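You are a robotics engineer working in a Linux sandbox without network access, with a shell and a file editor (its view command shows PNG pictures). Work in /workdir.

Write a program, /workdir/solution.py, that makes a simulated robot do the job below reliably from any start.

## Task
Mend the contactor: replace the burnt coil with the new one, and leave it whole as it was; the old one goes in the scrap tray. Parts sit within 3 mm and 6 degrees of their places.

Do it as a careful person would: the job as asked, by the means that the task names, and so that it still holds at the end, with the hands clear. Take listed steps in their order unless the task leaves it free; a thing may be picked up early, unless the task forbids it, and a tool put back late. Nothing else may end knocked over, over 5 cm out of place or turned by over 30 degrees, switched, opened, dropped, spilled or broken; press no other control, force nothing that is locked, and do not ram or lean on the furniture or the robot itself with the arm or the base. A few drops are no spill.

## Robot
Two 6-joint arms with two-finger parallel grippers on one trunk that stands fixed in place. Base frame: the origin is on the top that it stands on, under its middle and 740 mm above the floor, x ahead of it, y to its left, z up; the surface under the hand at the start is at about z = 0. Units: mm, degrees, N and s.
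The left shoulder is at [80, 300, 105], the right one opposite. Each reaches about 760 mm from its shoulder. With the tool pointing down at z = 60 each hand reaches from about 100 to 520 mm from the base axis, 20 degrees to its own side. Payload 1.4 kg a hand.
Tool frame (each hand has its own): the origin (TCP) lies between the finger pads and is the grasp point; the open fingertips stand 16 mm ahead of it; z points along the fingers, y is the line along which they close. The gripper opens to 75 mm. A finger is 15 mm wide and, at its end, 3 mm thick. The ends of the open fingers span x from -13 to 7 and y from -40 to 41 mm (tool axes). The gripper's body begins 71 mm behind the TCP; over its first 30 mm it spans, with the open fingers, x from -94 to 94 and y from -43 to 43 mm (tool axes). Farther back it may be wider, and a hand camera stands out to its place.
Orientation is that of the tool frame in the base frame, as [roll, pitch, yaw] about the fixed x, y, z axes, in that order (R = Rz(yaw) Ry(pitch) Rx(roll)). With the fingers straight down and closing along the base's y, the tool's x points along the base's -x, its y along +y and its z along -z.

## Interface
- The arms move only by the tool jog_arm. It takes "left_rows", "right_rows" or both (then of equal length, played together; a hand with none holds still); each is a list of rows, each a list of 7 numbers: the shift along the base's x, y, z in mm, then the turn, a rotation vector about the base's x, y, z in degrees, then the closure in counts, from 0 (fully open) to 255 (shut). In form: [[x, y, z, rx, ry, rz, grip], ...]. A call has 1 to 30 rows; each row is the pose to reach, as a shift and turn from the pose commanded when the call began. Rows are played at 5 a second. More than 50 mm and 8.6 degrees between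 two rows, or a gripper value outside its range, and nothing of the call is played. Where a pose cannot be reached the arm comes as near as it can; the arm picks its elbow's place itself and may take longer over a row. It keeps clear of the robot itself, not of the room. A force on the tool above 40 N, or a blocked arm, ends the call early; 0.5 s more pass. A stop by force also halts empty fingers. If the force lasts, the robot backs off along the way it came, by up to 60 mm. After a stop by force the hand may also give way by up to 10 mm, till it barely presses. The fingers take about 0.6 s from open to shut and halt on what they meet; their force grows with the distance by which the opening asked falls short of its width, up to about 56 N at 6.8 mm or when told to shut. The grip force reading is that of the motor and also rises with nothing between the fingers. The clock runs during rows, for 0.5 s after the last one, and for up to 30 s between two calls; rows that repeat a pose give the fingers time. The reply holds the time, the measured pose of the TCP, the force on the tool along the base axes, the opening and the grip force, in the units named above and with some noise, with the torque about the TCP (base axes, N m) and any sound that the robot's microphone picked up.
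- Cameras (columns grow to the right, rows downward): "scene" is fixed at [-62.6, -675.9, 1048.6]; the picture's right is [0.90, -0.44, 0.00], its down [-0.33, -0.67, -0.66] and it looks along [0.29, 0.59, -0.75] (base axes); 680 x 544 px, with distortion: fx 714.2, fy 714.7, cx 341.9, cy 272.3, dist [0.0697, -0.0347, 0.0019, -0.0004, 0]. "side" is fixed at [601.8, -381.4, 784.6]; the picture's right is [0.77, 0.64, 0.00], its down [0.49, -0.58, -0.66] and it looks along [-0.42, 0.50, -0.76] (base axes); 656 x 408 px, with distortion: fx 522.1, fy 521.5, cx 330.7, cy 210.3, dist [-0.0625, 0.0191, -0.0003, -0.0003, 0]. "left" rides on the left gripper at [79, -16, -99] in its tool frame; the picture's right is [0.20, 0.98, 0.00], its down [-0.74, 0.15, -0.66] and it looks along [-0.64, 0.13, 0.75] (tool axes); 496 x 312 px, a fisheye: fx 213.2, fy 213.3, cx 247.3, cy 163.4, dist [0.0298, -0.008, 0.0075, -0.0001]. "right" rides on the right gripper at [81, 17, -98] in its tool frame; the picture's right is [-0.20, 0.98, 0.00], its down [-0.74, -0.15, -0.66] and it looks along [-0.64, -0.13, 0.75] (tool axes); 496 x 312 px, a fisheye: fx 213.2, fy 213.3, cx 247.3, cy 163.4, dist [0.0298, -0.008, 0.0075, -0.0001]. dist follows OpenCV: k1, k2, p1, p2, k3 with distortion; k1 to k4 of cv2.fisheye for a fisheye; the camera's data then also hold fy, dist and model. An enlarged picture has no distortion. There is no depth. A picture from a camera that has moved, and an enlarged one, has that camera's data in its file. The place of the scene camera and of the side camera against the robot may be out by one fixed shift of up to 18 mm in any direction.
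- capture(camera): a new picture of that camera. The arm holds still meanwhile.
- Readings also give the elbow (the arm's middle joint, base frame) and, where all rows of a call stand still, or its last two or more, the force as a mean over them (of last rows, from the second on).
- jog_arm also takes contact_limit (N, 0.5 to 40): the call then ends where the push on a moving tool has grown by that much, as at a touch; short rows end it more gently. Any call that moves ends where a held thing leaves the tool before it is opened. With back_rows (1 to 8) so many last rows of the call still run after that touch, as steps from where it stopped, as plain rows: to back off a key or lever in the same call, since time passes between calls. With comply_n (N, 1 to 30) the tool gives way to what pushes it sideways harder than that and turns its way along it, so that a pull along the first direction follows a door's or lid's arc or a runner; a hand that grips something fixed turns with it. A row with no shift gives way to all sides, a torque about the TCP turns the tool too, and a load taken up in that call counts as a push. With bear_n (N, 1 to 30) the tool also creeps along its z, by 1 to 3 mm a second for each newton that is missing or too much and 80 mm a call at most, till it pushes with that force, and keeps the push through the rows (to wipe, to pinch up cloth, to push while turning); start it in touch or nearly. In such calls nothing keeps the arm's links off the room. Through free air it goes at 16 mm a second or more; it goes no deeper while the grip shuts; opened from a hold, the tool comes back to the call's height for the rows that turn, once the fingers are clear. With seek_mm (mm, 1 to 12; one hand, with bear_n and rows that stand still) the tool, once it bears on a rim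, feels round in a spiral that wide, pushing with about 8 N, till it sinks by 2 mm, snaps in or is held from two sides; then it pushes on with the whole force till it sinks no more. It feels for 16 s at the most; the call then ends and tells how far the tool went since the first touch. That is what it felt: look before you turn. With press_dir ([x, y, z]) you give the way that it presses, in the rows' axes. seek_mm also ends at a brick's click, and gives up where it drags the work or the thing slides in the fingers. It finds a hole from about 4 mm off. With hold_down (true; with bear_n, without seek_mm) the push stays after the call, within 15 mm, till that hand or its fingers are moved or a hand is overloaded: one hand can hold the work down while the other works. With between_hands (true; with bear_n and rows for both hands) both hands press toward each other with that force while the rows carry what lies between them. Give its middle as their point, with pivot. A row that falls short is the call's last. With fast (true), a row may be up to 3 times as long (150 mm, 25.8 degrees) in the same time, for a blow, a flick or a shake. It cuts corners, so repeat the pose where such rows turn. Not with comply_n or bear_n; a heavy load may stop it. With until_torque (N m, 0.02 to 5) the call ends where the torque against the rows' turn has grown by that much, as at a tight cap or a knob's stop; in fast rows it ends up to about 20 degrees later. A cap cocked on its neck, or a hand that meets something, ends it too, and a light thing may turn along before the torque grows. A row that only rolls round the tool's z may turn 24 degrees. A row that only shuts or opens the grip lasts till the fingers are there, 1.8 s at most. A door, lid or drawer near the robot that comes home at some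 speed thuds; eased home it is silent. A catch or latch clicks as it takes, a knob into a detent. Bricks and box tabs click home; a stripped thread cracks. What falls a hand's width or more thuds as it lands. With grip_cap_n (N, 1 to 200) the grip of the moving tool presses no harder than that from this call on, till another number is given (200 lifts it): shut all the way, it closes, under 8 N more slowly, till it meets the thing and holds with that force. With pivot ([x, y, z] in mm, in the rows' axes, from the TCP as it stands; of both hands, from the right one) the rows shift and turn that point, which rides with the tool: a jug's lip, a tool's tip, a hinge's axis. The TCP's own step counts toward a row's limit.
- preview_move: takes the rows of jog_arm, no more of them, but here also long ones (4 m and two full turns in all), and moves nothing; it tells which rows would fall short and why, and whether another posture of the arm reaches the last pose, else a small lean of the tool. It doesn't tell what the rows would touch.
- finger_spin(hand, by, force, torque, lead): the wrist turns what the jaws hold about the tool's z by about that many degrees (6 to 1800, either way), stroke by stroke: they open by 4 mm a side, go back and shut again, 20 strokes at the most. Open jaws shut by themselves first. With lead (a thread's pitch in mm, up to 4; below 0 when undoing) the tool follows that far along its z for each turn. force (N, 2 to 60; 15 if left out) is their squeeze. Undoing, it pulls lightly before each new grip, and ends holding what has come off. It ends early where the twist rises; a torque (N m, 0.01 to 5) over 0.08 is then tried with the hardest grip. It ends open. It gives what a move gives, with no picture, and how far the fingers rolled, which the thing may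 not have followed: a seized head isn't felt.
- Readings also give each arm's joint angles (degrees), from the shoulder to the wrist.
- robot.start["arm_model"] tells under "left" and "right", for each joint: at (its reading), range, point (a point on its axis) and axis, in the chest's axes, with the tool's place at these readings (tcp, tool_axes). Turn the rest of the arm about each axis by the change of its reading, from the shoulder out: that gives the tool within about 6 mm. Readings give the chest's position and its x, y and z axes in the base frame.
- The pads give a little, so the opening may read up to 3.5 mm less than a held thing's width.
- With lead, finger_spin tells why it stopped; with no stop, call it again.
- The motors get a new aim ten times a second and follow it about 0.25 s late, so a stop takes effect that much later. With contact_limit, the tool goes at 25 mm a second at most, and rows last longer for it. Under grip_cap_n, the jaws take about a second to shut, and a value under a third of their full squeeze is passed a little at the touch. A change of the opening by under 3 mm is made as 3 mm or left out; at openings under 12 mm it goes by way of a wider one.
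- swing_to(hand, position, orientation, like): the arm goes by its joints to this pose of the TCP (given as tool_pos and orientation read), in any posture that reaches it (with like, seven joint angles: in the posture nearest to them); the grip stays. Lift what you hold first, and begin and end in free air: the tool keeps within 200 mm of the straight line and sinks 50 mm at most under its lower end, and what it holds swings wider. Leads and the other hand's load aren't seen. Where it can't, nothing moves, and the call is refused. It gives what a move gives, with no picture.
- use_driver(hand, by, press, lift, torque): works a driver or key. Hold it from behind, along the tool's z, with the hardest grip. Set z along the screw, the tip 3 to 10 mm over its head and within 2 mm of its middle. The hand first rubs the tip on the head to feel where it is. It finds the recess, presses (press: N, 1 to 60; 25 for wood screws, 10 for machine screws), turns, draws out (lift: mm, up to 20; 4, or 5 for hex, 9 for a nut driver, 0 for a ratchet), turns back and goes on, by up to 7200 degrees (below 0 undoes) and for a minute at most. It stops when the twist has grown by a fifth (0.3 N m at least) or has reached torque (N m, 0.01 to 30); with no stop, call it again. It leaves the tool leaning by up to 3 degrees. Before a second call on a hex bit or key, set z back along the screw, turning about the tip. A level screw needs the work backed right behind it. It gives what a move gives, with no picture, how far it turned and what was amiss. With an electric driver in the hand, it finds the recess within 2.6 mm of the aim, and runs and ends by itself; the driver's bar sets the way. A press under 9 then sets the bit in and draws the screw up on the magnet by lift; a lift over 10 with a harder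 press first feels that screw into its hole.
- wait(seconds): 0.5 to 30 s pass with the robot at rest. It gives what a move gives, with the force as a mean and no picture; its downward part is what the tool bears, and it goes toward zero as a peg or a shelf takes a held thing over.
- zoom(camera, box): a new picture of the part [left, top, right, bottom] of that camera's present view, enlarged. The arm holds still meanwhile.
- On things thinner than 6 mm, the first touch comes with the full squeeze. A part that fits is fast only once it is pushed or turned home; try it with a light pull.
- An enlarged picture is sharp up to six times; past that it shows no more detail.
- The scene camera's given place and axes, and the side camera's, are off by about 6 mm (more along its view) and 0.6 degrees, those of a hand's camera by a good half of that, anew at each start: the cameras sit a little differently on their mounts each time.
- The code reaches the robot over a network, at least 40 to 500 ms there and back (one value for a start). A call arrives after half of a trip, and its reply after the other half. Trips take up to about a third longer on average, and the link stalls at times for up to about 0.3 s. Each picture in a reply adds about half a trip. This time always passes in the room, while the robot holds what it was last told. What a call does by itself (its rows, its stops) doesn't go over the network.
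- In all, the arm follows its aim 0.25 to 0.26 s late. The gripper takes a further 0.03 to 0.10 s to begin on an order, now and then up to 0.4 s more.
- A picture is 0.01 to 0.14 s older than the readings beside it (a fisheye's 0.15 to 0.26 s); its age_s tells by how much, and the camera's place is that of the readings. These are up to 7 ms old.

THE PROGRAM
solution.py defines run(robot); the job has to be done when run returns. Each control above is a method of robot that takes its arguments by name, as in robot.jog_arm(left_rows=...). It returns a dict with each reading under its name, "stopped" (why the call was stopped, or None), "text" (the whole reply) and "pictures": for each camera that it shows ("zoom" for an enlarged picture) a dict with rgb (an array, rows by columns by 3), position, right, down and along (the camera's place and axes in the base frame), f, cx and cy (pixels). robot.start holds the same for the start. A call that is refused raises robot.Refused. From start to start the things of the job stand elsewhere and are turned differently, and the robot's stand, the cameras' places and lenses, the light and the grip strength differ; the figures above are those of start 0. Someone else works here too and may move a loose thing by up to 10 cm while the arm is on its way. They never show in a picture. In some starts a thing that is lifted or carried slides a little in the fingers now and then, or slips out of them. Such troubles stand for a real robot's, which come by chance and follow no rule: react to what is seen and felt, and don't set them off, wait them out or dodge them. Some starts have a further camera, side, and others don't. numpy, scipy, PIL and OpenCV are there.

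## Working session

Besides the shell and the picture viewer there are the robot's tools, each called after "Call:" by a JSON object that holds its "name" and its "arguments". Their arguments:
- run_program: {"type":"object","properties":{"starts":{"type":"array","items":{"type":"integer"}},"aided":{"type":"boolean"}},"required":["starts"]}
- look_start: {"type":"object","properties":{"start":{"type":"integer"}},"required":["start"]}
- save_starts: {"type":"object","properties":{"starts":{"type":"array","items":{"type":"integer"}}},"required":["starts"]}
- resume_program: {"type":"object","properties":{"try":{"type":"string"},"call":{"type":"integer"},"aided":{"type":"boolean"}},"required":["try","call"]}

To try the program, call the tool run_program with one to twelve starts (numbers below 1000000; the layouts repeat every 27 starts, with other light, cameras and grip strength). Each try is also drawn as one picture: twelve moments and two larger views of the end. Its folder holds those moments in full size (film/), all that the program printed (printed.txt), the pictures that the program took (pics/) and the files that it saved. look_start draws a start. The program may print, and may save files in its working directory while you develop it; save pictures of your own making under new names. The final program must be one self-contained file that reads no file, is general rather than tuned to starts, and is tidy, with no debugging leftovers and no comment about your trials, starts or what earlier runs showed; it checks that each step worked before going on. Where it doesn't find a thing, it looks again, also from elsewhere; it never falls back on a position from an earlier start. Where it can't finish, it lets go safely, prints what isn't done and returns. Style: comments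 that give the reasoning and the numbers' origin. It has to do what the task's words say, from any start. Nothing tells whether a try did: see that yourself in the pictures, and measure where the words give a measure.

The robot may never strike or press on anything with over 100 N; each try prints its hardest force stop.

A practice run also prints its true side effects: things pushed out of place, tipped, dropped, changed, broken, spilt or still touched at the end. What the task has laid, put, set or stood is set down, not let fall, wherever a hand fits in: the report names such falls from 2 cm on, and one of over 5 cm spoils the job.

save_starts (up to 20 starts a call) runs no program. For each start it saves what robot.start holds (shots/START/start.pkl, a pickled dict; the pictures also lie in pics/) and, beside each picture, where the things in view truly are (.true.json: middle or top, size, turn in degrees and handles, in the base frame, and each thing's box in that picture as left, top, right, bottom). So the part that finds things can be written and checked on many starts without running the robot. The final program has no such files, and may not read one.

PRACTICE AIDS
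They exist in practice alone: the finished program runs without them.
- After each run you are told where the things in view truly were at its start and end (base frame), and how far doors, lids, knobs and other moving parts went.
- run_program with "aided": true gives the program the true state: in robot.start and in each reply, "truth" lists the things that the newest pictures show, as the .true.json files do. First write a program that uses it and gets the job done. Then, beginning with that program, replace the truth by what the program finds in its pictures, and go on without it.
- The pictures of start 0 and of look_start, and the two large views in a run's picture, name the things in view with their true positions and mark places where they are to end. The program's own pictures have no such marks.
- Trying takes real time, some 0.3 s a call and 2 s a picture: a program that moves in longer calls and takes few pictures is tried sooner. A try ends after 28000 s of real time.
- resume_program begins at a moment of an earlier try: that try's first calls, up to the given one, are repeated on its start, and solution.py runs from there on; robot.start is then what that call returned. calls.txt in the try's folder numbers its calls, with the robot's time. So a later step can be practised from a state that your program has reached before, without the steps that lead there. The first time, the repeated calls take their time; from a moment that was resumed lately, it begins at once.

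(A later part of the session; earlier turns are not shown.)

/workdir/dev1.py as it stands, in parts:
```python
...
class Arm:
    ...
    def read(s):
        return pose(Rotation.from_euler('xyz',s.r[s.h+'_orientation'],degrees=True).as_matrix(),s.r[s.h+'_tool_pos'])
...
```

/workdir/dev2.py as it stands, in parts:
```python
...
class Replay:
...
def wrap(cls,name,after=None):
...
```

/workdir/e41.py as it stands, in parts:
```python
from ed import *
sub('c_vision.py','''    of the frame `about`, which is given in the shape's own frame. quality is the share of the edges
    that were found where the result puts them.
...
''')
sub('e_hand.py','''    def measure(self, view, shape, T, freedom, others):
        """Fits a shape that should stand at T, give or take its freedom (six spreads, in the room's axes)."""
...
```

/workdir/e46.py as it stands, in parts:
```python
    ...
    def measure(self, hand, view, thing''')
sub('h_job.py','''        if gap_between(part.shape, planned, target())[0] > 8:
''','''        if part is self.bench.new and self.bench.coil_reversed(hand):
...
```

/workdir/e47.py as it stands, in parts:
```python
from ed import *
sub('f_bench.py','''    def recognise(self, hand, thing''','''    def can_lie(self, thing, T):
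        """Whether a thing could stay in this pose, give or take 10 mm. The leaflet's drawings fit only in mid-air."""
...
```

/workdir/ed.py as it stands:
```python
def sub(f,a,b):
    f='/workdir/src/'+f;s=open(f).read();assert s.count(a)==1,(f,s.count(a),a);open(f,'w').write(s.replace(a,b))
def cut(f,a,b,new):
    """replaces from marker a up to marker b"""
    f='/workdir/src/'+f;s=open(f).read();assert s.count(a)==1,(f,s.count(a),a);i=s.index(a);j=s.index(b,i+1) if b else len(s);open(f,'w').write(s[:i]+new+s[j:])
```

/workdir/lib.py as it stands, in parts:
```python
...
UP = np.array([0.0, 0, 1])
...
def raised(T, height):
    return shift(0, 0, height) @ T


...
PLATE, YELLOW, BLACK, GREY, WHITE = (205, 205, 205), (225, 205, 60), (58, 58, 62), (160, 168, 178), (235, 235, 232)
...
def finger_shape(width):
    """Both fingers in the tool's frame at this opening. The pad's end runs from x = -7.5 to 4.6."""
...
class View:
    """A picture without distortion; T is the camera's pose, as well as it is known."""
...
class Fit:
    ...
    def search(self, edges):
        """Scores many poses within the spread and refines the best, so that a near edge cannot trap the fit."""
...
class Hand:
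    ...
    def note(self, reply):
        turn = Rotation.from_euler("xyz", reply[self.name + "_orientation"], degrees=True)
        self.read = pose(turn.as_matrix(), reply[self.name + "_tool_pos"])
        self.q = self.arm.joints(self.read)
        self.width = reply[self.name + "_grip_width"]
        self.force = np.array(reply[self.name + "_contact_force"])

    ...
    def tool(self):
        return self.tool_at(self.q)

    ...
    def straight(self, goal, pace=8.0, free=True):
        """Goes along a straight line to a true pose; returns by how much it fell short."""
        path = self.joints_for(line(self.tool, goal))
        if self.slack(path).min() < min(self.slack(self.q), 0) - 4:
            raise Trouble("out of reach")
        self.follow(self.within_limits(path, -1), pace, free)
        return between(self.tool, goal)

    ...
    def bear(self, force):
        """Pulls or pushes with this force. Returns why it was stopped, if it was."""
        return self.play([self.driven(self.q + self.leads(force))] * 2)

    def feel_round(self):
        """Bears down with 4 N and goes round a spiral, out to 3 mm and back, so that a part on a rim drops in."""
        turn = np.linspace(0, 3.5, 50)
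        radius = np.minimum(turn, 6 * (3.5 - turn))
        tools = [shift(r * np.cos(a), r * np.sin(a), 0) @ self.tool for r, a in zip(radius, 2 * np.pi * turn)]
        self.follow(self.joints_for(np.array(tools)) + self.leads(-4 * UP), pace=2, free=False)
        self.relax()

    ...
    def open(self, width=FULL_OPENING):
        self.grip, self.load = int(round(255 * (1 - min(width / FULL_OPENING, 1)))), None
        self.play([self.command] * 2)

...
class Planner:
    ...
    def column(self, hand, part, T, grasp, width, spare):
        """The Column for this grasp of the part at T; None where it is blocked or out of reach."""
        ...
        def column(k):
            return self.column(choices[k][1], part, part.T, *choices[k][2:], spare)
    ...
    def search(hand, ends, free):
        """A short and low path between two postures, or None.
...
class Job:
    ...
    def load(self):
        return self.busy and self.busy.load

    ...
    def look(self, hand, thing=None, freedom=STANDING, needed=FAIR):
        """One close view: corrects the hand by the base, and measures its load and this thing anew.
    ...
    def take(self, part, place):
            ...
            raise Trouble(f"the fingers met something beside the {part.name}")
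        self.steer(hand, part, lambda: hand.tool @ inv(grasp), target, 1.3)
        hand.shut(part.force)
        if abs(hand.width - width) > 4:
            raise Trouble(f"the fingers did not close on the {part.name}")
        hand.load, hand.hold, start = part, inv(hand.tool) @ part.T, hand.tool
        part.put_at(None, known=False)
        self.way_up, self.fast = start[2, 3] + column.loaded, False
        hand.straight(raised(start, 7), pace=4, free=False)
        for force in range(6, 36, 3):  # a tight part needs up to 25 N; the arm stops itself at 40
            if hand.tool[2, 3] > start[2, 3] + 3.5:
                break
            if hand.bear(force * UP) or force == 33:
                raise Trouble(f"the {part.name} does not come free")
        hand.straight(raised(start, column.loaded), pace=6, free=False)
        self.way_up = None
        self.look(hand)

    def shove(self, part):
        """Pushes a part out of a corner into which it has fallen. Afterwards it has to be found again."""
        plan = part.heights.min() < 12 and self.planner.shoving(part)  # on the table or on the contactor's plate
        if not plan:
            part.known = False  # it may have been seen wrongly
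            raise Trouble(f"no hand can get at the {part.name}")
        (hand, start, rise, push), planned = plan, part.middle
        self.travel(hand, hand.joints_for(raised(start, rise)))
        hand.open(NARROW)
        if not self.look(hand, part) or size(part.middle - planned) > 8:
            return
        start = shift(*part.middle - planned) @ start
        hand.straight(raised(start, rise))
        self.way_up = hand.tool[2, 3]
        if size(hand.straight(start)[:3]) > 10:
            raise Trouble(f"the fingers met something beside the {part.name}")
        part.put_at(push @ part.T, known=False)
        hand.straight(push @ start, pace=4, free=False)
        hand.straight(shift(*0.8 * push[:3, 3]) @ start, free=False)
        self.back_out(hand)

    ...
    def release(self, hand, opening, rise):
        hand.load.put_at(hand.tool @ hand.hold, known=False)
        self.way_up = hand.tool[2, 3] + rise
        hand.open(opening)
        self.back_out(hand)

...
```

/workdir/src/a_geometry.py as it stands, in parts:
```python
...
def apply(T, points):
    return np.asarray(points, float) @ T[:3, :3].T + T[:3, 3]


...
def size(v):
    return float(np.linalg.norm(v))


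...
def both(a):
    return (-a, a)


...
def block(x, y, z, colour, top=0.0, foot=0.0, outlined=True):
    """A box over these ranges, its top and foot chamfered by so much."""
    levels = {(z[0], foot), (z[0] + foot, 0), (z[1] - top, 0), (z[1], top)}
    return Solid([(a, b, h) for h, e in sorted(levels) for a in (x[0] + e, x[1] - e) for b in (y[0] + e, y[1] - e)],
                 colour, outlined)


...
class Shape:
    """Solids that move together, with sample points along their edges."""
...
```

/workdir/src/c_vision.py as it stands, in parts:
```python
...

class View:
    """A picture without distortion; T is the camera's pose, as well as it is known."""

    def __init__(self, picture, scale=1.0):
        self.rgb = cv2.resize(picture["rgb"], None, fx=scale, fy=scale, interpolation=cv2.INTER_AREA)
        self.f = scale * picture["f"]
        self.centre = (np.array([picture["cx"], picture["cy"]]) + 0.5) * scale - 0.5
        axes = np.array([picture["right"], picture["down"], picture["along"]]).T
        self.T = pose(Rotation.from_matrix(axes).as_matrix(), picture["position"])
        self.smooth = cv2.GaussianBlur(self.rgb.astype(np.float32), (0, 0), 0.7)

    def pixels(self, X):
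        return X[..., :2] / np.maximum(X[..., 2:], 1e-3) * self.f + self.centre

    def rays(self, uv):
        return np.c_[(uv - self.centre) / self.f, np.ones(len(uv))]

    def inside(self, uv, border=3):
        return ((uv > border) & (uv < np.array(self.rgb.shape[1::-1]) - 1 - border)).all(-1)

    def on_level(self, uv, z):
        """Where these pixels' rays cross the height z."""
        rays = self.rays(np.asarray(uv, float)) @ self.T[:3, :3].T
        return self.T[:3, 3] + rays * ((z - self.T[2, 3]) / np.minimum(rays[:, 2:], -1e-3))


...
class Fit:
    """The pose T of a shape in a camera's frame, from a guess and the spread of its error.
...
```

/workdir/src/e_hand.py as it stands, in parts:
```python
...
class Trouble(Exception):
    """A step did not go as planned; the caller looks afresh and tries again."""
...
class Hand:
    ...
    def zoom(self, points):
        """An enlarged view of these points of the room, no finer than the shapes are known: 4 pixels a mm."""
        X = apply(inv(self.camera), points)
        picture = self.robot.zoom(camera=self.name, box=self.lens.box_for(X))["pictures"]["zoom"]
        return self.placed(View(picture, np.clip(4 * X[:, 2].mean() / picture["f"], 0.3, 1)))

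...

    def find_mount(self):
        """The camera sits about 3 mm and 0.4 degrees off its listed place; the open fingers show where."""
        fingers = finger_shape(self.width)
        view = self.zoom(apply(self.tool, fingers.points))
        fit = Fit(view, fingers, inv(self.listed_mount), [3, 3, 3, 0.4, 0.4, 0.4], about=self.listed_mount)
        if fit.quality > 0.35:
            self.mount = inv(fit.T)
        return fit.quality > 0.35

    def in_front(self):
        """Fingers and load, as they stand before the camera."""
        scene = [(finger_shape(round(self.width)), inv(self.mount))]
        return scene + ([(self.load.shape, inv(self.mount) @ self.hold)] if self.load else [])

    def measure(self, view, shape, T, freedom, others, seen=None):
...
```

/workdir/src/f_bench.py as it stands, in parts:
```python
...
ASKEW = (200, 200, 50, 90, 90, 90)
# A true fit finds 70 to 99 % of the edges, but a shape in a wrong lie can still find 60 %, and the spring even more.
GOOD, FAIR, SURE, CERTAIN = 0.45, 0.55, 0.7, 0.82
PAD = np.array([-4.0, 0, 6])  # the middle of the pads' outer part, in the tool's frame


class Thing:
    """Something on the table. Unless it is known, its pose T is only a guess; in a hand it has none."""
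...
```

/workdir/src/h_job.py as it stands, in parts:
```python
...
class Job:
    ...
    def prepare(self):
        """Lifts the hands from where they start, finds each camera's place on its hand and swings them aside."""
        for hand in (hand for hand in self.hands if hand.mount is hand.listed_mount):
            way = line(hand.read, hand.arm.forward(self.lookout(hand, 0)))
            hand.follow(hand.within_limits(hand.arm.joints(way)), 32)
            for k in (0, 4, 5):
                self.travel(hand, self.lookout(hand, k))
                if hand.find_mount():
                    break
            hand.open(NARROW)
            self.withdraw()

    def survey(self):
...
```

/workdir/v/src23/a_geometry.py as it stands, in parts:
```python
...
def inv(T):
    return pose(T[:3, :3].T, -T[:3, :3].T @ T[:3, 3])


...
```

View /workdir/v/a.png

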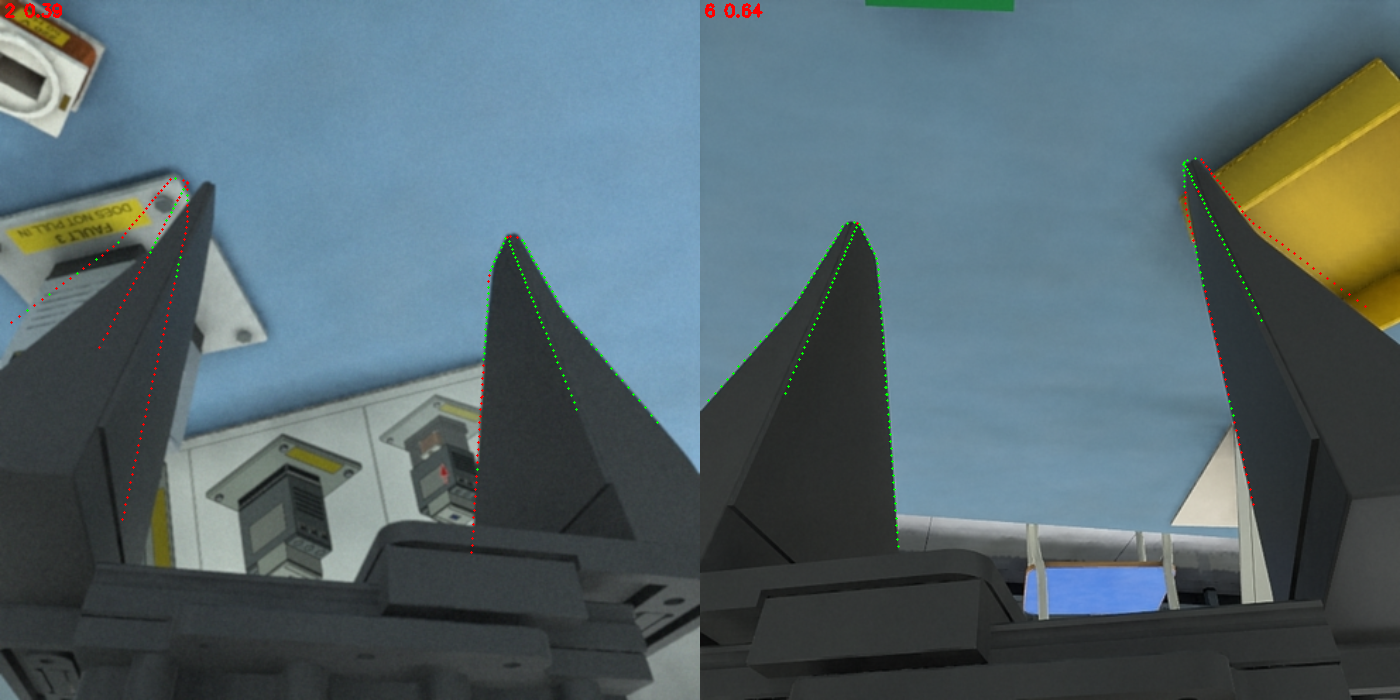

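```bash
cd /workdir && sed -n '/^class Shape/,/^class Helix/p' src/a_geometry.py; cat > t88.py <<'EOF'
from rq import *
BACK=Shape([block(both(2000),both(2000),(500,501),WHITE,outlined=False)],step=1000)
out=[]
for d in sorted(glob.glob('runs/0[34]*')):
    if int(os.path.basename(d)[:3])<34 or not os.path.exists(d+'/calls.pkl'): continue
    start,calls=pickle.load(open(d+'/calls.pkl','rb'))
    files=[f for f in sorted(glob.glob(d+'/pics/*.png'),key=lambda f:int(os.path.basename(f).split('_')[0])) if '/000_' not in f]
    rb=Replay(d);hands={n:Hand(rb,n,s) for n,s in (('left',1),('right',-1))}
    for n,(name,k,r) in enumerate(calls[:11]):
        if name=='jog_arm':
            for h in hands.values(): h.note(r)
        if name=='zoom':
            p=dict(r['pictures']['zoom']);p['rgb']=rb.rd(files.pop(0));h=hands[k['camera']]
            if h.width<70: continue
            sh=finger_shape(h.width);X=apply(inv(h.mount),sh.points)
            v=View(p,np.clip(4*X[:,2].mean()/p['f'],.3,1))
            fs=[Fit(v,sh,inv(h.listed_mount),[3,3,3,.4,.4,.4],o,about=h.listed_mount,wide=w) for o,w in (((),1),([(BACK,np.eye(4))],1),([(BACK,np.eye(4))],2))]
            tips=[apply(f.T,[(0,0,10)])[0] for f in fs];R=h.listed_mount[:3,:3]
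            out.append([f.quality for f in fs])
            dd=R@(tips[1]-tips[0]);d2=R@(tips[2]-tips[1])
            if min(out[-1])<.6 or size(dd)>.7 or size(d2)>.5: print(d[5:],n+1,h.name,np.round(out[-1],2),dd.round(1),d2.round(1),'off',(R@(tips[2]-apply(inv(h.listed_mount),[(0,0,10)])[0])).round(1))
        if name=='capture': files.pop(0)
print(len(out),np.percentile(out,[0,1,5,10,25,50,75],axis=0).T)
EOF
python3 t88.py
```

```text
class Shape:
    """Solids that move together, with sample points along their edges."""

    def __init__(self, solids, step=1.5, keep=None):
        self.solids = solids
        points, tangents = [np.zeros((0, 3))], [np.zeros((0, 3))]
        for a, b in (edge for solid in solids for edge in solid.edges):
            length = size(b - a)
            if length > 1.2:
                n = max(1, int(length / step))
                points.append(a + np.outer((np.arange(n) + 0.5) / n, b - a))
                tangents.append(np.tile((b - a) / length, (n, 1)))
        self.points, self.tangents = np.vstack(points), np.vstack(tangents)
        if keep is not None:
            wanted = keep(self.points)
            self.points, self.tangents = self.points[wanted], self.tangents[wanted]
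        corners = np.vstack([solid.points for solid in solids])
        self.hull = corners[ConvexHull(corners).vertices]
        self.low, self.high = corners.min(0), corners.max(0)
        self.middle = (self.low + self.high) / 2

    def outline(self, T):
        """Points and tangents of the edges, for the shape at T in a camera's frame."""
        return apply(T, self.points), self.tangents @ T[:3, :3].T

    def cast(self, origin, rays):
        """Depth, colour and normal of what each ray meets first."""
        depth, colour, normal = np.full(len(rays), np.inf), np.zeros((len(rays), 3)), np.zeros((len(rays), 3))
        for solid in self.solids:
            slope = rays @ solid.planes[:, :3].T
            slope[np.abs(slope) < 1e-12] = 1e-12
            t = -(solid.planes[:, :3] @ origin + solid.planes[:, 3]) / slope
            enter = np.where(slope < 0, t, -np.inf)
            face, enter = enter.argmax(1), enter.max(1)
            hit = (enter < np.where(slope > 0, t, np.inf).min(1)) & (enter > 0) & (enter < depth)
            depth[hit], colour[hit], normal[hit] = enter[hit], solid.colour, solid.planes[face[hit], :3]
        return depth, colour, normal


class Helix(Shape):
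034_start64 2 left [0.48 0.95 0.95] [-0.4  0.4  0.4] [-0.  0.  0.] off [1.7 0.8 2.3]
034_start64 6 right [0.67 0.99 0.99] [ 0.  -0.1 -0.7] [-0. -0. -0.] off [ 2.8 -4.2 -4.1]
034_start69 2 left [0.28 0.99 0.99] [-1.6  0.4  6.7] [ 0. -0.  0.] off [-5.8 -1.6  8.1]
034_start69 4 left [0.34 0.99 0.99] [-0.4 -0.2  2.5] [-0.  0. -0.] off [-5.8 -1.7  8.2]
034_start69 6 left [0.33 0.98 0.98] [-0.5 -0.1  0.5] [ 0.  0. -0.] off [-5.8 -1.7  8.2]
034_start69 9 right [0.4  0.95 0.95] [-0.3 -0.2 -0.2] [ 0.  0. -0.] off [ 2.5 -1.6 -6. ]
035_start100 6 right [0.58 0.98 0.98] [-0.3 -0.2  0. ] [-0.  0. -0.] off [ 1.  -1.4 -1. ]
035_start81 6 right [0.51 0.98 0.98] [-0.8 -0.4  0.7] [ 0. -0.  0.] off [-1.8 -1.  -0.6]
035_start99 6 right [0.55 0.97 0.97] [-0.2 -0.7  0.9] [-0.  0. -0.] off [-1.9 -0.1  0.4]
036_start109 6 right [0.52 0.97 0.97] [-0.6 -0.4  1. ] [-0. -0.  0.] off [ 0.1 -2.4 -3.8]
036_start118 2 left [0.57 0.95 0.95] [-0.1  0.1  0.2] [ 0. -0.  0.] off [-2.1  1.1  1.9]
037_start123 6 right [0.41 0.96 0.96] [-0.3  0.  -1. ] [-0. -0.  0.] off [-1.9 -0.4 -3.1]
037_start126 6 right [0.55 0.96 0.96] [0.1 0.  0. ] [-0.  0. -0.] off [-0.7  0.5 -0.2]
037_start127 6 right [0.58 0.98 0.98] [  5.9   5.8 -11.7] [-0. -0. -0.] off [12.5 -1.8 -6.2]
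037_start135 6 right [0.56 0.97 0.97] [-0.5 -0.4  0.2] [-0. -0.  0.] off [-1.5 -5.5  3.3]
037_start137 6 right [0.51 0.95 0.95] [-0.9 -0.5  1.1] [-0. -0. -0.] off [ 5.7  3.3 -1.5]
039_start123 6 right [0.47 0.97 0.97] [ 2.9  2.6 -6. ] [-0.  0.  0.] off [-1.9 -0.4 -3.1]
041_start145 2 left [0.39 0.95 0.95] [-6.6  4.5  9.9] [ 0. -0.  0.] off [-10.5   1.4   8. ]
041_start148 6 right [0.54 0.97 0.97] [-0.6 -0.5  0.5] [ 0.  0. -0.] off [-2.   2.6 -0.8]
041_start150 6 right [0.43 0.93 0.93] [-0.9 -0.4  0.9] [-0. -0.  0.] off [ 2.   2.3 -5. ]
041_start153 6 right [0.55 0.96 0.96] [ 0.1  0.  -0. ] [0. 0. 0.] off [ 2.3  1.5 -2.4]
041_start162 6 right [0.53 0.98 0.98] [-0.8 -0.5  0.8] [ 0.  0. -0.] off [-1.2 -1.8 -2.2]
041_start163 6 right [0.53 0.96 0.96] [-0.6 -0.3  1. ] [-0.  0.  0.] off [0.4 2.  1.8]
138 [[0.28 0.33 0.46 0.54 0.66 0.76 0.85]
 [0.92 0.93 0.95 0.95 0.97 0.98 0.99]
 [0.92 0.93 0.95 0.95 0.97 0.98 0.99]]
```

```bash
cd /workdir && python3 - <<'EOF'
from ed import *
cut('e_hand.py','    def find_mount(self):','    def in_front','''    def find_mount(self):
        """The camera sits about 4 mm and 0.4 degrees off its listed place; the open fingers show where.

        Anything may lie behind them, so nothing is asked of it but that it is lighter than they are.
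        """
        fingers, behind = finger_shape(self.width), Shape([block(both(2000), both(2000), (500, 501), WHITE)], step=1000)
        view = self.zoom(apply(self.tool, fingers.points))
        fit = Fit(view, fingers, inv(self.listed_mount), [4, 4, 4, 0.4, 0.4, 0.4], [(behind, np.eye(4))],
                  about=self.listed_mount, wide=2)
        if fit.quality > CERTAIN:
            self.mount = inv(fit.T)
        return fit.quality > CERTAIN

''')
sub('f_bench.py','''# A true fit finds 70 to 99 % of the edges, but a shape in a wrong lie can still find 60 %, and the spring even more.
GOOD, FAIR, SURE, CERTAIN = 0.45, 0.55, 0.7, 0.82
''','')
sub('c_vision.py','''class View:
    """A picture without''','''# A true fit finds 70 to 99 % of the edges, but a shape in a wrong lie can still find 60 %, and the spring even more.
GOOD, FAIR, SURE, CERTAIN = 0.45, 0.55, 0.7, 0.82


class View:
    """A picture without''')
sub('h_job.py','''                if hand.find_mount():
                    break
''','''                if hand.find_mount():
                    break
            else:
                raise Trouble(f"the {hand.name} camera does not show the fingers")
''')
EOF
python3 build.py; awk 'length>120{print FILENAME": "FNR}' src/*.py
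sed -i 's/fs=\[Fit(v,sh,inv(h.listed_mount),\[3,3,3,.4,.4,.4\],o,about=h.listed_mount,wide=w) for o,w in .*/fs=[Fit(v,sh,inv(h.listed_mount),[s,s,s,.4,.4,.4],[(BACK,np.eye(4))],about=h.listed_mount,wide=w) for s,w in ((3,1),(4,2),(6,2))];offs.append(untwist(inv(h.listed_mount)@inv(fs[1].T)))/; s/^out=\[\]/out=[];offs=[]/' t88.py; echo 'print(np.std(offs,axis=0),np.mean(offs,axis=0),np.abs(offs).max(0))' >> t88.py; python3 t88.py
```

```text
138 [[0.92 0.93 0.95 0.95 0.97 0.98 0.99]
 [0.92 0.93 0.95 0.95 0.97 0.98 0.99]
 [0.92 0.93 0.95 0.95 0.97 0.98 0.99]]
[2.23 2.05 4.3  0.19 0.29 0.28] [-0.11 -0.76  0.48 -0.45  0.09 -0.02] [ 5.04  8.24 13.04  1.01  0.85  0.67]
```

```bash
cd /workdir && awk -F'[][]' '$2>=140 && $2<=270' runs/041_start150/log.txt | grep -v "fit SPRING\|route\|fit BASE" | cut -c1-170 | awk '!/fit OLD/ || (c[$1]++<3)' | head -120
```

```text
[140] > take burnt coil tray t=339.7
[140]   taking right burnt coil q=[35. 31. 84. 65. 90. 36.] grasp=[-4.  0. 26.  0. -0.  0.] w=46 (35, 55, 66)
[140]   in seat burnt coil True [0. 0. 0. 0. 0. 0.]
[143]     fit OLD_COIL q=0.69 n=463 f=436 d=[ 0.3 -0.4 -0.2  0.1  0.   0.1]
[143]     gap 0.52 0.23
[144]   straight r to [346.7 -72.1  80.3] short [-1.2 -0.6  1.3 -0.1 -0.1  0.1] F [2.2 1.6 0.2] w 65.6
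[145]   straight r to [346.7 -72.1  47.3] short [ 0.1 -1.3 -1.4 -0.2  0.1 -0.2] F [0.9 0.9 0.5] w 65.6
[145] > steer right burnt coil    t=353.3
[146]     fit OLD_COIL q=0.65 n=416 f=379 d=[-0.4  0.1  0.3  0.   0.1 -0.1]
[146]     gap 1.18 2.92
[147]   nudge z 45.6 short [ 0.4 -0.4 -0.   0.2 -0.3 -0.2] F [-0.2 -1.4 -0.7] fr [-0.8 -0.7  0.8  0.4]
[148]     fit OLD_COIL q=0.63 n=415 f=376 d=[-0.1  0.   0.1  0.1  0.1  0.1]
[148]     gap 0.45 -0.05
[149]   shut w 46.4
[150]   straight r to [346.7 -71.3  52.8] short [ 0.6  0.3  6.6  0.1 -0.2  0. ] F [-2.3 -2.1 -4.5] w 46.4
[151]   bear [0. 0. 6.] z 46.8 lean 0.5 F [-0.8 -1.1 -8.3] M [-0.02, 0.3, 0.05]
[152]   bear [0. 0. 9.] z 47.2 lean 0.5 F [ 1.8  2.8 -9.2] M [-0.37, 0.52, 0.06]
[153]   bear [ 0.  0. 12.] z 47.5 lean 0.6 F [  1.1   0.6 -13.2] M [-0.2, 0.57, 0.04]
[154]   bear [ 0.  0. 15.] z 48.0 lean 0.5 F [  2.7   2.3 -16.3] M [-0.31, 0.7, 0.07]
[155]   bear [ 0.  0. 18.] z 48.6 lean 0.6 F [  3.5   2.2 -20.1] M [-0.19, 0.82, 0.09]
[156]   bear [ 0.  0. 21.] z 49.3 lean 0.6 F [  8.1   5.2 -20.6] M [-0.43, 0.86, 0.12]
[157]   straight r to [346.7 -71.3 100.8] short [ 2.2  0.6 49.1  1.  -5.  -0.1] F [ -5.2  -7.7 -25.1] w 46.4
[158]     fit OLD_COIL q=0.62 n=447 f=406 d=[ 3.4  0.4 -2.5  0.1 -4.7 -0.2]
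[158]     fit OLD_COIL q=0.62 n=450 f=406 d=[ 4.   0.4 -2.8  0.2 -5.2 -0.2]
[158]     fit OLD_COIL q=0.63 n=450 f=406 d=[ 3.1  0.3  7.1  0.1 -5.3 -0.2]
[158] > put right tray t=375.4
[158]   lacking 48
[159]   rise to 101.1 got 52.6 slack 8.9
[160]     fit OLD_COIL q=0.67 n=470 f=421 d=[ 3.7  0.3 -2.7  0.7 -4.8  0.5]
[160]     fit OLD_COIL q=0.69 n=468 f=421 d=[ 4.2  0.3 -3.   0.8 -5.4  0.5]
[160]     fit OLD_COIL q=0.68 n=474 f=421 d=[ 2.8  0.1  7.1  0.8 -5.   0.5]
[160]   lacking 48
[161]   rise to 110.5 got 54.5 slack 6.0
[162]     fit OLD_COIL q=0.67 n=484 f=431 d=[ 2.   0.  -1.5  0.2 -2.7 -0.4]
[162]     fit OLD_COIL q=0.65 n=481 f=431 d=[ 2.2  0.1 -1.6  0.3 -3.  -0.3]
[162]     fit OLD_COIL q=0.53 n=508 f=431 d=[ 4.   0.1  7.   0.5 -6.  -0.2]
[162]   lacking 48
[163]   rise to 117.9 got 54.1 slack 6.6
[164]     fit OLD_COIL q=0.56 n=518 f=428 d=[-0.3  0.1  0.2  0.4  0.4  0.3]
[164]   lacking 48
[165]   rise to 123.6 got 54.0 slack 6.3
[166]     fit OLD_COIL q=0.58 n=514 f=428 d=[ 0.5 -0.2 -0.5 -0.4 -0.6  0.1]
[166] !! TROUBLE in put: the burnt coil does not get clear
[166] > recover  t=403.4
[167] > put right tray t=405.9
[167]   lacking 54
[168]   rise to 108.0 got 52.9 slack 6.1
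[169]     fit OLD_COIL q=0.64 n=454 f=429 d=[-0.   0.1 -0.   0.2  0.  -0.1]
[169]   lacking 48
[170]   rise to 111.9 got 54.2 slack 5.4
[171]     fit OLD_COIL q=0.65 n=499 f=431 d=[-0.5 -0.1  0.2 -0.2  0.6 -0.2]
[171]   lacking 48
[172]   rise to 118.3 got 53.9 slack 6.4
[173]     fit OLD_COIL q=0.66 n=486 f=428 d=[ 0.2  0.2  0.   0.4 -0.3  0.4]
[173]   lacking 48
[174]   rise to 123.8 got 54.1 slack 6.4
[175]     fit OLD_COIL q=0.64 n=509 f=431 d=[-0.2 -0.   0.1 -0.1  0.3 -0. ]
[175] !! TROUBLE in put: the burnt coil does not get clear
[175] > recover  t=427.7
[176] > put right table t=430.2
[176]   lacking 54
[177]   rise to 108.4 got 53.7 slack 5.8
[178]     fit OLD_COIL q=0.64 n=475 f=432 d=[ 0.5  0.  -0.3 -0.  -0.6  0.1]
[178]   lacking 48
[179]   rise to 112.1 got 54.2 slack 5.7
[180]     fit OLD_COIL q=0.65 n=503 f=431 d=[-0.3 -0.1  0.1 -0.2  0.5 -0.4]
[180]   lacking 48
[181]   rise to 118.2 got 54.5 slack 5.9
[182]     fit OLD_COIL q=0.63 n=506 f=434 d=[-0.1 -0.   0.2 -0.1  0.1 -0.1]
[182]   lacking 48
[183]   rise to 124.1 got 53.9 slack 6.6
[184]     fit OLD_COIL q=0.67 n=498 f=430 d=[-0.1  0.1  0.2  0.2  0.1  0. ]
[184] !! TROUBLE in put: the burnt coil does not get clear
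[184] > recover  t=451.7
[185] > put right table t=454.2
[185]   lacking 54
[186]   rise to 107.9 got 53.2 slack 5.7
[187]     fit OLD_COIL q=0.67 n=457 f=432 d=[ 0.6 -0.1 -0.4 -0.1 -0.7  0.1]
[187]   lacking 48
[188]   rise to 112.2 got 54.3 slack 5.6
[189]     fit OLD_COIL q=0.59 n=520 f=431 d=[ 0.2  0.  -0.1 -0.  -0.2 -0. ]
[189]   lacking 48
[190]   rise to 118.3 got 54.3 slack 6.3
[191]     fit OLD_COIL q=0.67 n=528 f=431 d=[-0.6 -0.   0.4  0.1  0.9  0.1]
[191]   lacking 48
[192]   rise to 124.0 got 53.9 slack 7.0
[193]     fit OLD_COIL q=0.69 n=499 f=427 d=[-0.3  0.   0.2 -0.   0.4  0. ]
[193] !! TROUBLE in put: the burnt coil does not get clear
[193] > recover  t=475.7
[194] > put right table t=478.6
[194]   lacking 54
[195]   rise to 108.3 got 53.2 slack 5.9
[196]     fit OLD_COIL q=0.62 n=469 f=429 d=[ 0.4 -0.  -0.3 -0.  -0.5 -0.1]
[196]   lacking 48
[197]   rise to 112.2 got 54.4 slack 6.0
[198]     fit OLD_COIL q=0.64 n=503 f=434 d=[-0.  -0.   0.  -0.1  0.  -0.3]
[198]   lacking 48
[199]   rise to 118.2 got 54.1 slack 6.1
[200]     fit OLD_COIL q=0.69 n=497 f=431 d=[ 0.2 -0.  -0.1  0.1 -0.2  0.1]
[200]   lacking 48
[201]   rise to 124.1 got 53.9 slack 6.4
[202]     fit OLD_COIL q=0.67 n=507 f=428 d=[-0.3  0.1  0.2  0.2  0.4  0.2]
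[202] !! TROUBLE in put: the burnt coil does not get clear
[202] > recover  t=500.2
[203] > unload  t=502.9
[204]   straight r to [343.  -70.8  38.5] short [ -0.2  -1.  -10.9  -0.1   0.6  -0.1] F [3.4 1.5 4.9] w 46.4
[207]   rise to 117.5 got 124.1 slack 1.2
[207] > find burnt coil t=513.0
[207] > pick_out right burnt coil   t=513.0
[208]     fit OLD_COIL q=0.74 n=471 f=434 d=[-1.   1.6 -2.5 -0.2  0.4  0.7]
[208]     fit OLD_COIL q=0.74 n=489 f=434 d=[-1.4  1.2 -6.2 -1.4  1.   0.4]
[208]     fit OLD_COIL q=0.76 n=492 f=434 d=[-1.7  0.9 -9.6 -1.8  1.1  0.2]
[209]     fit OLD_COIL q=0.77 n=450 f=769 d=[ 1.5  1.  -1.7  1.9 -1.3  0.6]
[209]     fit OLD_COIL q=0.77 n=464 f=769 d=[ 0.2 -0.  -0.2 -0.1 -0.3 -0. ]
[209]     fit OLD_COIL q=0.51 n=380 f=434 d=[-8.  -0.3  3.2  0.4 -0.3 -0. ]
[210]     fit OLD_COIL q=0.76 n=460 f=828 d=[ 2.8  0.4 12.4 -0.5  1.1  0.2]
[210]     fit OLD_COIL q=0.78 n=452 f=828 d=[ 0.3  0.1  0.4  0.2 -0.3 -0.1]
[210]     fit OLD_COIL q=0.79 n=468 f=434 d=[  0.8  -2.4  -5.5  -1.8 -19.1  -0.9]
[211]     fit OLD_COIL q=0.74 n=466 f=773 d=[ 1.6  1.3 -0.6  2.5 -1.7  0.6]
[211]     fit OLD_COIL q=0.74 n=481 f=773 d=[ 0.2 -0.2 -0.3 -0.3 -0.3 -0.1]
```

```bash
cd /workdir && python3 - <<'EOF'
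import glob,re,os,numpy as np
stuck={};pop=[];short=[]
for d in sorted(glob.glob('runs/0[34]*')):
    if int(os.path.basename(d)[:3])<34 or not os.path.exists(d+'/log.txt'): continue
    L=open(d+'/log.txt').read().split('\n')
    for i,l in enumerate(L):
        if 'shut w' in l:
            m=re.search(r'straight . to \[(.*?)\] short \[(.*?)\]',L[i+1])
            if not m: continue
            z0=float(m.group(1).split()[2])-7;rises=[(0,7-float(m.group(2).split()[2]),False)];k=i+2;p=False
            while 'bear' in L[k] or 'pop' in L[k]:
                if 'pop' in L[k]: p=True
                else:
                    m=re.search(r'bear \[(.*?)\] z ([\d.]+)',L[k]);rises.append((float(m.group(1).split()[2]),float(m.group(2))-z0,p))
                k+=1
            for f,r,_ in rises[:-1]: stuck.setdefault(f,[]).append(r)
            f,r,p=rises[-1]
            m=re.search(r'straight . to \[(.*?)\] short \[(.*?)\]',L[k])
            s=float(m.group(2).split()[2]) if m else None
            if m: short.append(s)
            if f and r<2.5+(f+3)/6+1.5 and f>6: print(d,f,round(r,1),p,s,L[k][:60] if not m else '')
            if f: pop.append((f,r))
for f in sorted(stuck): print(f,len(stuck[f]),np.round([np.median(stuck[f]),max(stuck[f])],1),'last:',np.round(np.percentile([r for g,r in pop if g==f] or [0],[0,10,50]),1))
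print(np.sort(short)[-8:],len(short))
EOF
```

```text
runs/041_start150 21.0 3.5 False 49.1 
0 148 [1.1 3.5] last: [0. 0. 0.]
6.0 69 [0.9 1.6] last: [4.8 6.4 9.3]
9.0 51 [1.4 2.1] last: [ 7.4  9.6 12. ]
12.0 9 [1.9 2.5] last: [11.9 16.6 20.1]
15.0 1 [2.2 2.2] last: [24.2 29.  34.2]
18.0 1 [2.8 2.8] last: [0. 0. 0.]
[ 7.5  8.1  8.3  8.9  9.5 10.3 13.1 49.1] 596
```

```bash
cd /workdir && python3 - <<'EOF'
from ed import *
cut('h_job.py','''        hand.straight(raised(start, 7), pace=4, free=False)
''','    def shove(self','''        if not hand.pull_out(column.loaded):
            # A part that has been cocked in its guides only jams the more, so it is set back for a new grip.
            hand.straight(start, pace=5, free=False)
            self.release(hand, column.opening, column.empty)
            raise Trouble(f"the {part.name} does not come free")
        self.way_up = None
        self.look(hand)

''')
sub('e_hand.py','''    def feel_round(self):''','''    def pull_out(self, height):
        """Lifts the load by this much; returns False if it sticks. A tight part needs up to 25 N.

        While it sticks, arm and pads stretch by 0.17 mm a newton; once it is free, the tool jumps by 0.8 or more.
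        """
        start = self.tool
        self.straight(raised(start, 7), pace=4, free=False)
        for force in range(6, 39, 3):
            if self.tool[2, 3] > start[2, 3] + 2 + force / 4:
                return self.straight(raised(start, height), pace=6, free=False)[2] < 20
            stop = self.bear(min(force, 33) * UP)  # the arm stops itself at 40 N
            if stop:
                raise Trouble(stop)
        return False

    def feel_round(self):''')
s=open('dev2.py').read()
s+="wrap(Hand,'pull_out',lambda h,r,z:f'  pull_out {r}')\n"
open('dev2.py','w').write(s)
EOF
python3 build.py; awk 'length>120{print FILENAME": "FNR}' src/*.py; sed -n '/    def take(self/,/    def shove/p' src/h_job.py | tail -22; cp lib.py v/lib42.py
```

```text
        if gap_between(part.shape, planned, target())[0] > 8:
            return
        hand.straight(raised(target() @ grasp, column.empty))
        self.way_up = hand.tool[2, 3]
        if size(hand.straight(raised(target() @ grasp, 2))[:3]) > 10:
            raise Trouble(f"the fingers met something beside the {part.name}")
        self.steer(hand, part, lambda: hand.tool @ inv(grasp), target, 1.3)
        hand.shut(part.force)
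        if abs(hand.width - width) > 4:
            raise Trouble(f"the fingers did not close on the {part.name}")
        hand.load, hand.hold, start = part, inv(hand.tool) @ part.T, hand.tool
        part.put_at(None, known=False)
        self.way_up, self.fast = start[2, 3] + column.loaded, False
        if not hand.pull_out(column.loaded):
            # A part that has been cocked in its guides only jams the more, so it is set back for a new grip.
            hand.straight(start, pace=5, free=False)
            self.release(hand, column.opening, column.empty)
            raise Trouble(f"the {part.name} does not come free")
        self.way_up = None
        self.look(hand)

    def shove(self, part):
```

Call:
{"name": "run_program", "arguments": {"starts": [145,150,127,164,165,166,167,168,169,170,171,172]}}

```text
start 145: the program ran to its end; ended at 633 s after 383 calls; force stops 0; side effects: none; picture: runs/042_start145/film.png
truly, at the start (base frame, mm): new coil middle [200.0, 164.0, 16.0], turned 39.0 degrees; contactor cover middle [350.0, 130.0, 69.0], turned -90.0 degrees; scrap tray top [312.0, -106.0, 3.0], turned -123.0 degrees; green coil middle [200.0, -330.0, 25.0], turned 9.0 degrees; scrap tray middle [312.0, -106.0, 18.0], turned -123.0 degrees; leaflet middle [598.0, 149.0, 133.0], turned -84.0 degrees
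truly, at the end (base frame, mm): new coil middle [351.0, 129.0, 36.0], turned -90.0 degrees; return spring middle [351.0, 130.0, 58.0], turned -92.0 degrees; contactor cover middle [350.0, 130.0, 69.0], turned -90.0 degrees; burnt coil middle [314.0, -103.0, 20.0], turned -151.0 degrees; scrap tray top [312.0, -106.0, 3.0], turned -123.0 degrees; green coil middle [200.0, -330.0, 25.0], turned 9.0 degrees; scrap tray middle [312.0, -106.0, 18.0], turned -123.0 degrees
The contactor is mended, and the burnt coil is in the scrap tray.

start 150: the program ran to its end; ended at 1822 s after 632 calls; force stops 0; side effects: none; picture: runs/042_start150/film.png
truly, at the start (base frame, mm): new coil middle [273.0, 35.0, 16.0], turned 122.0 degrees; contactor cover middle [350.0, -70.0, 69.0], turned -90.0 degrees; scrap tray top [317.0, -212.0, 3.0], turned -88.0 degrees; scrap tray middle [317.0, -212.0, 18.0], turned -88.0 degrees; leaflet middle [589.0, -162.0, 133.0], turned -86.0 degrees; green coil middle [200.0, -530.0, 25.0], turned 9.0 degrees
truly, at the end (base frame, mm): new coil middle [273.0, 35.0, 16.0], turned 122.0 degrees; return spring middle [358.0, -448.0, 10.0], turned -146.0 degrees; contact carrier middle [313.0, -146.0, 25.0], turned -90.0 degrees; contactor cover middle [383.0, 75.0, 45.0], turned -59.0 degrees; burnt coil middle [352.0, 240.0, 16.0], turned -120.0 degrees; scrap tray top [302.0, -236.0, 3.0], turned -90.0 degrees; green coil middle [200.0, -530.0, 25.0], turned 9.0 degrees; scrap tray middle [302.0, -236.0, 18.0], turned -90.0 degrees
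CUT by the dev watchdog

start 127: the program ran to its end; ended at 659 s after 379 calls; force stops 0; side effects: none; picture: runs/042_start127/film.png
truly, at the start (base frame, mm): new coil middle [221.0, 170.0, 16.0], turned -17.0 degrees; contactor cover middle [300.0, 80.0, 69.0], turned -90.0 degrees; scrap tray top [339.0, -93.0, 3.0], turned -74.0 degrees; scrap tray middle [339.0, -93.0, 18.0], turned -74.0 degrees; green coil middle [150.0, -380.0, 25.0], turned 9.0 degrees; leaflet middle [526.0, 46.0, 133.0], turned -91.0 degrees
truly, at the end (base frame, mm): new coil middle [301.0, 79.0, 36.0], turned -90.0 degrees; return spring middle [301.0, 80.0, 58.0], turned -94.0 degrees; contactor cover middle [300.0, 80.0, 69.0], turned -90.0 degrees; burnt coil middle [339.0, -91.0, 20.0], turned -147.0 degrees; scrap tray top [339.0, -93.0, 3.0], turned -74.0 degrees; green coil middle [150.0, -380.0, 25.0], turned 9.0 degrees
The contactor is mended, and the burnt coil is in the scrap tray.

start 164: the program ran to its end; ended at 603 s after 345 calls; force stops 0; side effects: none; picture: runs/042_start164/film.png
truly, at the start (base frame, mm): new coil middle [449.0, 88.0, 16.0], turned 144.0 degrees; contactor cover middle [350.0, 80.0, 69.0], turned -90.0 degrees; scrap tray top [263.0, -184.0, 3.0], turned -90.0 degrees; scrap tray middle [263.0, -184.0, 18.0], turned -90.0 degrees; green coil middle [200.0, -380.0, 25.0], turned 9.0 degrees; leaflet middle [603.0, 7.0, 133.0], turned -90.0 degrees
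truly, at the end (base frame, mm): new coil middle [351.0, 79.0, 36.0], turned 90.0 degrees; return spring middle [351.0, 80.0, 58.0], turned -94.0 degrees; contactor cover middle [350.0, 80.0, 69.0], turned -90.0 degrees; burnt coil middle [263.0, -182.0, 20.0], turned -150.0 degrees; scrap tray top [263.0, -184.0, 3.0], turned -90.0 degrees; green coil middle [200.0, -380.0, 25.0], turned 9.0 degrees; scrap tray middle [263.0, -184.0, 18.0], turned -90.0 degrees
The contactor is mended, and the burnt coil is in the scrap tray.

start 165: the program ran to its end; ended at 784 s after 406 calls; force stops 0; side effects: none; picture: runs/042_start165/film.png
truly, at the start (base frame, mm): new coil middle [272.0, 251.0, 16.0], turned 92.0 degrees; contactor cover middle [300.0, -20.0, 69.0], turned -90.0 degrees; scrap tray top [250.0, -314.0, 3.0], turned -107.0 degrees; scrap tray middle [250.0, -314.0, 18.0], turned -107.0 degrees; leaflet middle [551.0, 82.0, 133.0], turned -88.0 degrees; green coil middle [150.0, -480.0, 25.0], turned 9.0 degrees
truly, at the end (base frame, mm): new coil middle [301.0, -19.0, 36.0], turned 90.0 degrees; contactor cover middle [300.0, -20.0, 69.0], turned -90.0 degrees; burnt coil middle [243.0, -313.0, 20.0], turned 1.0 degrees; scrap tray top [250.0, -314.0, 3.0], turned -108.0 degrees; green coil middle [150.0, -480.0, 25.0], turned 9.0 degrees; scrap tray middle [250.0, -314.0, 18.0], turned -108.0 degrees
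The contactor is mended, and the burnt coil is in the scrap tray.

start 166: the program ran to its end; ended at 628 s after 339 calls; force stops 0; side effects: none; picture: runs/042_start166/film.png
truly, at the start (base frame, mm): new coil middle [250.0, 79.0, 16.0], turned -160.0 degrees; contactor cover middle [300.0, -70.0, 69.0], turned -90.0 degrees; scrap tray top [468.0, -320.0, 3.0], turned -100.0 degrees; scrap tray middle [468.0, -320.0, 18.0], turned -100.0 degrees; leaflet middle [504.0, 12.0, 133.0], turned -99.0 degrees; green coil middle [150.0, -530.0, 25.0], turned 9.0 degrees
truly, at the end (base frame, mm): new coil middle [301.0, -69.0, 36.0], turned 90.0 degrees; contactor cover middle [300.0, -70.0, 69.0], turned -90.0 degrees; burnt coil middle [468.0, -320.0, 20.0], turned -92.0 degrees; scrap tray top [468.0, -320.0, 3.0], turned -100.0 degrees; green coil middle [150.0, -530.0, 25.0], turned 9.0 degrees; scrap tray middle [468.0, -320.0, 18.0], turned -100.0 degrees
The contactor is mended, and the burnt coil is in the scrap tray.

start 167: the program ran to its end; ended at 604 s after 339 calls; force stops 0; side effects: none; picture: runs/042_start167/film.png
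truly, at the start (base frame, mm): new coil middle [454.0, -113.0, 16.0], turned 166.0 degrees; contactor cover middle [350.0, 30.0, 69.0], turned -90.0 degrees; scrap tray top [273.0, -230.0, 3.0], turned -124.0 degrees; scrap tray middle [273.0, -230.0, 18.0], turned -124.0 degrees; green coil middle [200.0, -430.0, 25.0], turned 9.0 degrees; leaflet middle [620.0, 111.0, 133.0], turned -92.0 degrees
truly, at the end (base frame, mm): new coil middle [351.0, 29.0, 36.0], turned 90.0 degrees; return spring middle [350.0, 30.0, 58.0], turned -92.0 degrees; contactor cover middle [350.0, 30.0, 69.0], turned -90.0 degrees; burnt coil middle [276.0, -230.0, 20.0], turned -152.0 degrees; scrap tray top [273.0, -230.0, 3.0], turned -124.0 degrees; green coil middle [200.0, -430.0, 25.0], turned 9.0 degrees; scrap tray middle [273.0, -230.0, 18.0], turned -124.0 degrees
The contactor is mended, and the burnt coil is in the scrap tray.

start 168: the program ran to its end; ended at 609 s after 348 calls; force stops 0; side effects: none; picture: runs/042_start168/film.png
truly, at the start (base frame, mm): new coil middle [397.0, 81.0, 16.0], turned 137.0 degrees; contactor cover middle [350.0, -20.0, 69.0], turned -90.0 degrees; scrap tray top [464.0, -309.0, 3.0], turned -48.0 degrees; scrap tray middle [464.0, -309.0, 18.0], turned -48.0 degrees; green coil middle [200.0, -480.0, 25.0], turned 9.0 degrees; leaflet middle [622.0, 51.0, 133.0], turned -89.0 degrees
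truly, at the end (base frame, mm): new coil middle [351.0, -19.0, 36.0], turned 90.0 degrees; contactor cover middle [350.0, -20.0, 69.0], turned -90.0 degrees; burnt coil middle [463.0, -309.0, 20.0], turned -87.0 degrees; scrap tray top [464.0, -309.0, 3.0], turned -48.0 degrees; green coil middle [200.0, -480.0, 25.0], turned 9.0 degrees; scrap tray middle [464.0, -309.0, 18.0], turned -48.0 degrees
The contactor is mended, and the burnt coil is in the scrap tray.

start 169: the program ran to its end; ended at 827 s after 377 calls; force stops 0; side effects: none; picture: runs/042_start169/film.png
truly, at the start (base frame, mm): new coil middle [330.0, 143.0, 16.0], turned -21.0 degrees; contactor cover middle [350.0, 30.0, 69.0], turned -90.0 degrees; scrap tray top [377.0, -206.0, 3.0], turned -105.0 degrees; scrap tray middle [377.0, -206.0, 18.0], turned -105.0 degrees; green coil middle [200.0, -430.0, 25.0], turned 9.0 degrees; leaflet middle [598.0, 86.0, 133.0], turned -94.0 degrees
truly, at the end (base frame, mm): new coil middle [351.0, 29.0, 36.0], turned -90.0 degrees; return spring middle [351.0, 30.0, 58.0], turned -93.0 degrees; contactor cover middle [350.0, 30.0, 69.0], turned -90.0 degrees; burnt coil middle [375.0, -205.0, 20.0], turned -89.0 degrees; scrap tray top [377.0, -206.0, 3.0], turned -105.0 degrees; green coil middle [200.0, -430.0, 25.0], turned 9.0 degrees; scrap tray middle [377.0, -206.0, 18.0], turned -105.0 degrees
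The contactor is mended, and the burnt coil is in the scrap tray.

start 170: the program ran to its end; ended at 617 s after 333 calls; force stops 0; side effects: none; picture: runs/042_start170/film.png
truly, at the start (base frame, mm): new coil middle [215.0, 145.0, 16.0], turned 87.0 degrees; contactor cover middle [250.0, 30.0, 69.0], turned -90.0 degrees; scrap tray top [346.0, -267.0, 3.0], turned -77.0 degrees; scrap tray middle [346.0, -267.0, 18.0], turned -77.0 degrees; leaflet middle [486.0, 91.0, 133.0], turned -86.0 degrees; green coil middle [100.0, -430.0, 25.0], turned 9.0 degrees
truly, at the end (base frame, mm): new coil middle [251.0, 29.0, 36.0], turned 90.0 degrees; return spring middle [251.0, 29.0, 58.0], turned -100.0 degrees; contactor cover middle [250.0, 30.0, 69.0], turned -90.0 degrees; burnt coil middle [345.0, -268.0, 20.0], turned -93.0 degrees; scrap tray top [346.0, -267.0, 3.0], turned -77.0 degrees; green coil middle [100.0, -430.0, 25.0], turned 9.0 degrees; scrap tray middle [346.0, -267.0, 18.0], turned -77.0 degrees
The contactor is mended, and the burnt coil is in the scrap tray.

start 171: the program ran to its end; ended at 770 s after 389 calls; force stops 0; side effects: none; picture: runs/042_start171/film.png
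truly, at the start (base frame, mm): new coil middle [206.0, 229.0, 16.0], turned 37.0 degrees; contactor cover middle [250.0, -20.0, 69.0], turned -90.0 degrees; scrap tray top [304.0, -253.0, 3.0], turned -83.0 degrees; scrap tray middle [304.0, -253.0, 18.0], turned -83.0 degrees; leaflet middle [516.0, 13.0, 133.0], turned -87.0 degrees; green coil middle [100.0, -480.0, 25.0], turned 9.0 degrees
truly, at the end (base frame, mm): new coil middle [251.0, -20.0, 36.0], turned 90.0 degrees; return spring middle [251.0, -19.0, 58.0], turned -90.0 degrees; contactor cover middle [250.0, -20.0, 69.0], turned -90.0 degrees; burnt coil middle [303.0, -252.0, 20.0], turned -62.0 degrees; scrap tray top [304.0, -253.0, 3.0], turned -83.0 degrees; green coil middle [100.0, -480.0, 25.0], turned 9.0 degrees; scrap tray middle [304.0, -253.0, 18.0], turned -83.0 degrees
The contactor is mended, and the burnt coil is in the scrap tray.

start 172: the program ran to its end; ended at 1739 s after 644 calls; force stops 0; side effects: none; picture: runs/042_start172/film.png
truly, at the start (base frame, mm): new coil middle [200.0, 164.0, 16.0], turned 39.0 degrees; contactor cover middle [350.0, 130.0, 69.0], turned -90.0 degrees; scrap tray top [312.0, -106.0, 3.0], turned -123.0 degrees; green coil middle [200.0, -330.0, 25.0], turned 9.0 degrees; scrap tray middle [312.0, -106.0, 18.0], turned -123.0 degrees; leaflet middle [598.0, 149.0, 133.0], turned -84.0 degrees
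truly, at the end (base frame, mm): new coil middle [351.0, 130.0, 36.0], turned -90.0 degrees; return spring middle [351.0, 129.0, 58.0], turned -92.0 degrees; contact carrier middle [146.0, 85.0, 25.0], turned -16.0 degrees; contactor cover middle [336.0, 337.0, 45.0], turned -91.0 degrees; burnt coil middle [311.0, -103.0, 20.0], turned 179.0 degrees; scrap tray top [312.0, -106.0, 3.0], turned -123.0 degrees; green coil middle [200.0, -330.0, 25.0], turned 9.0 degrees; scrap tray middle [312.0, -106.0, 18.0], turned -123.0 degrees; leaflet middle [598.0, 149.0, 133.0], turned -84.0 degrees
CUT by the dev watchdog
```

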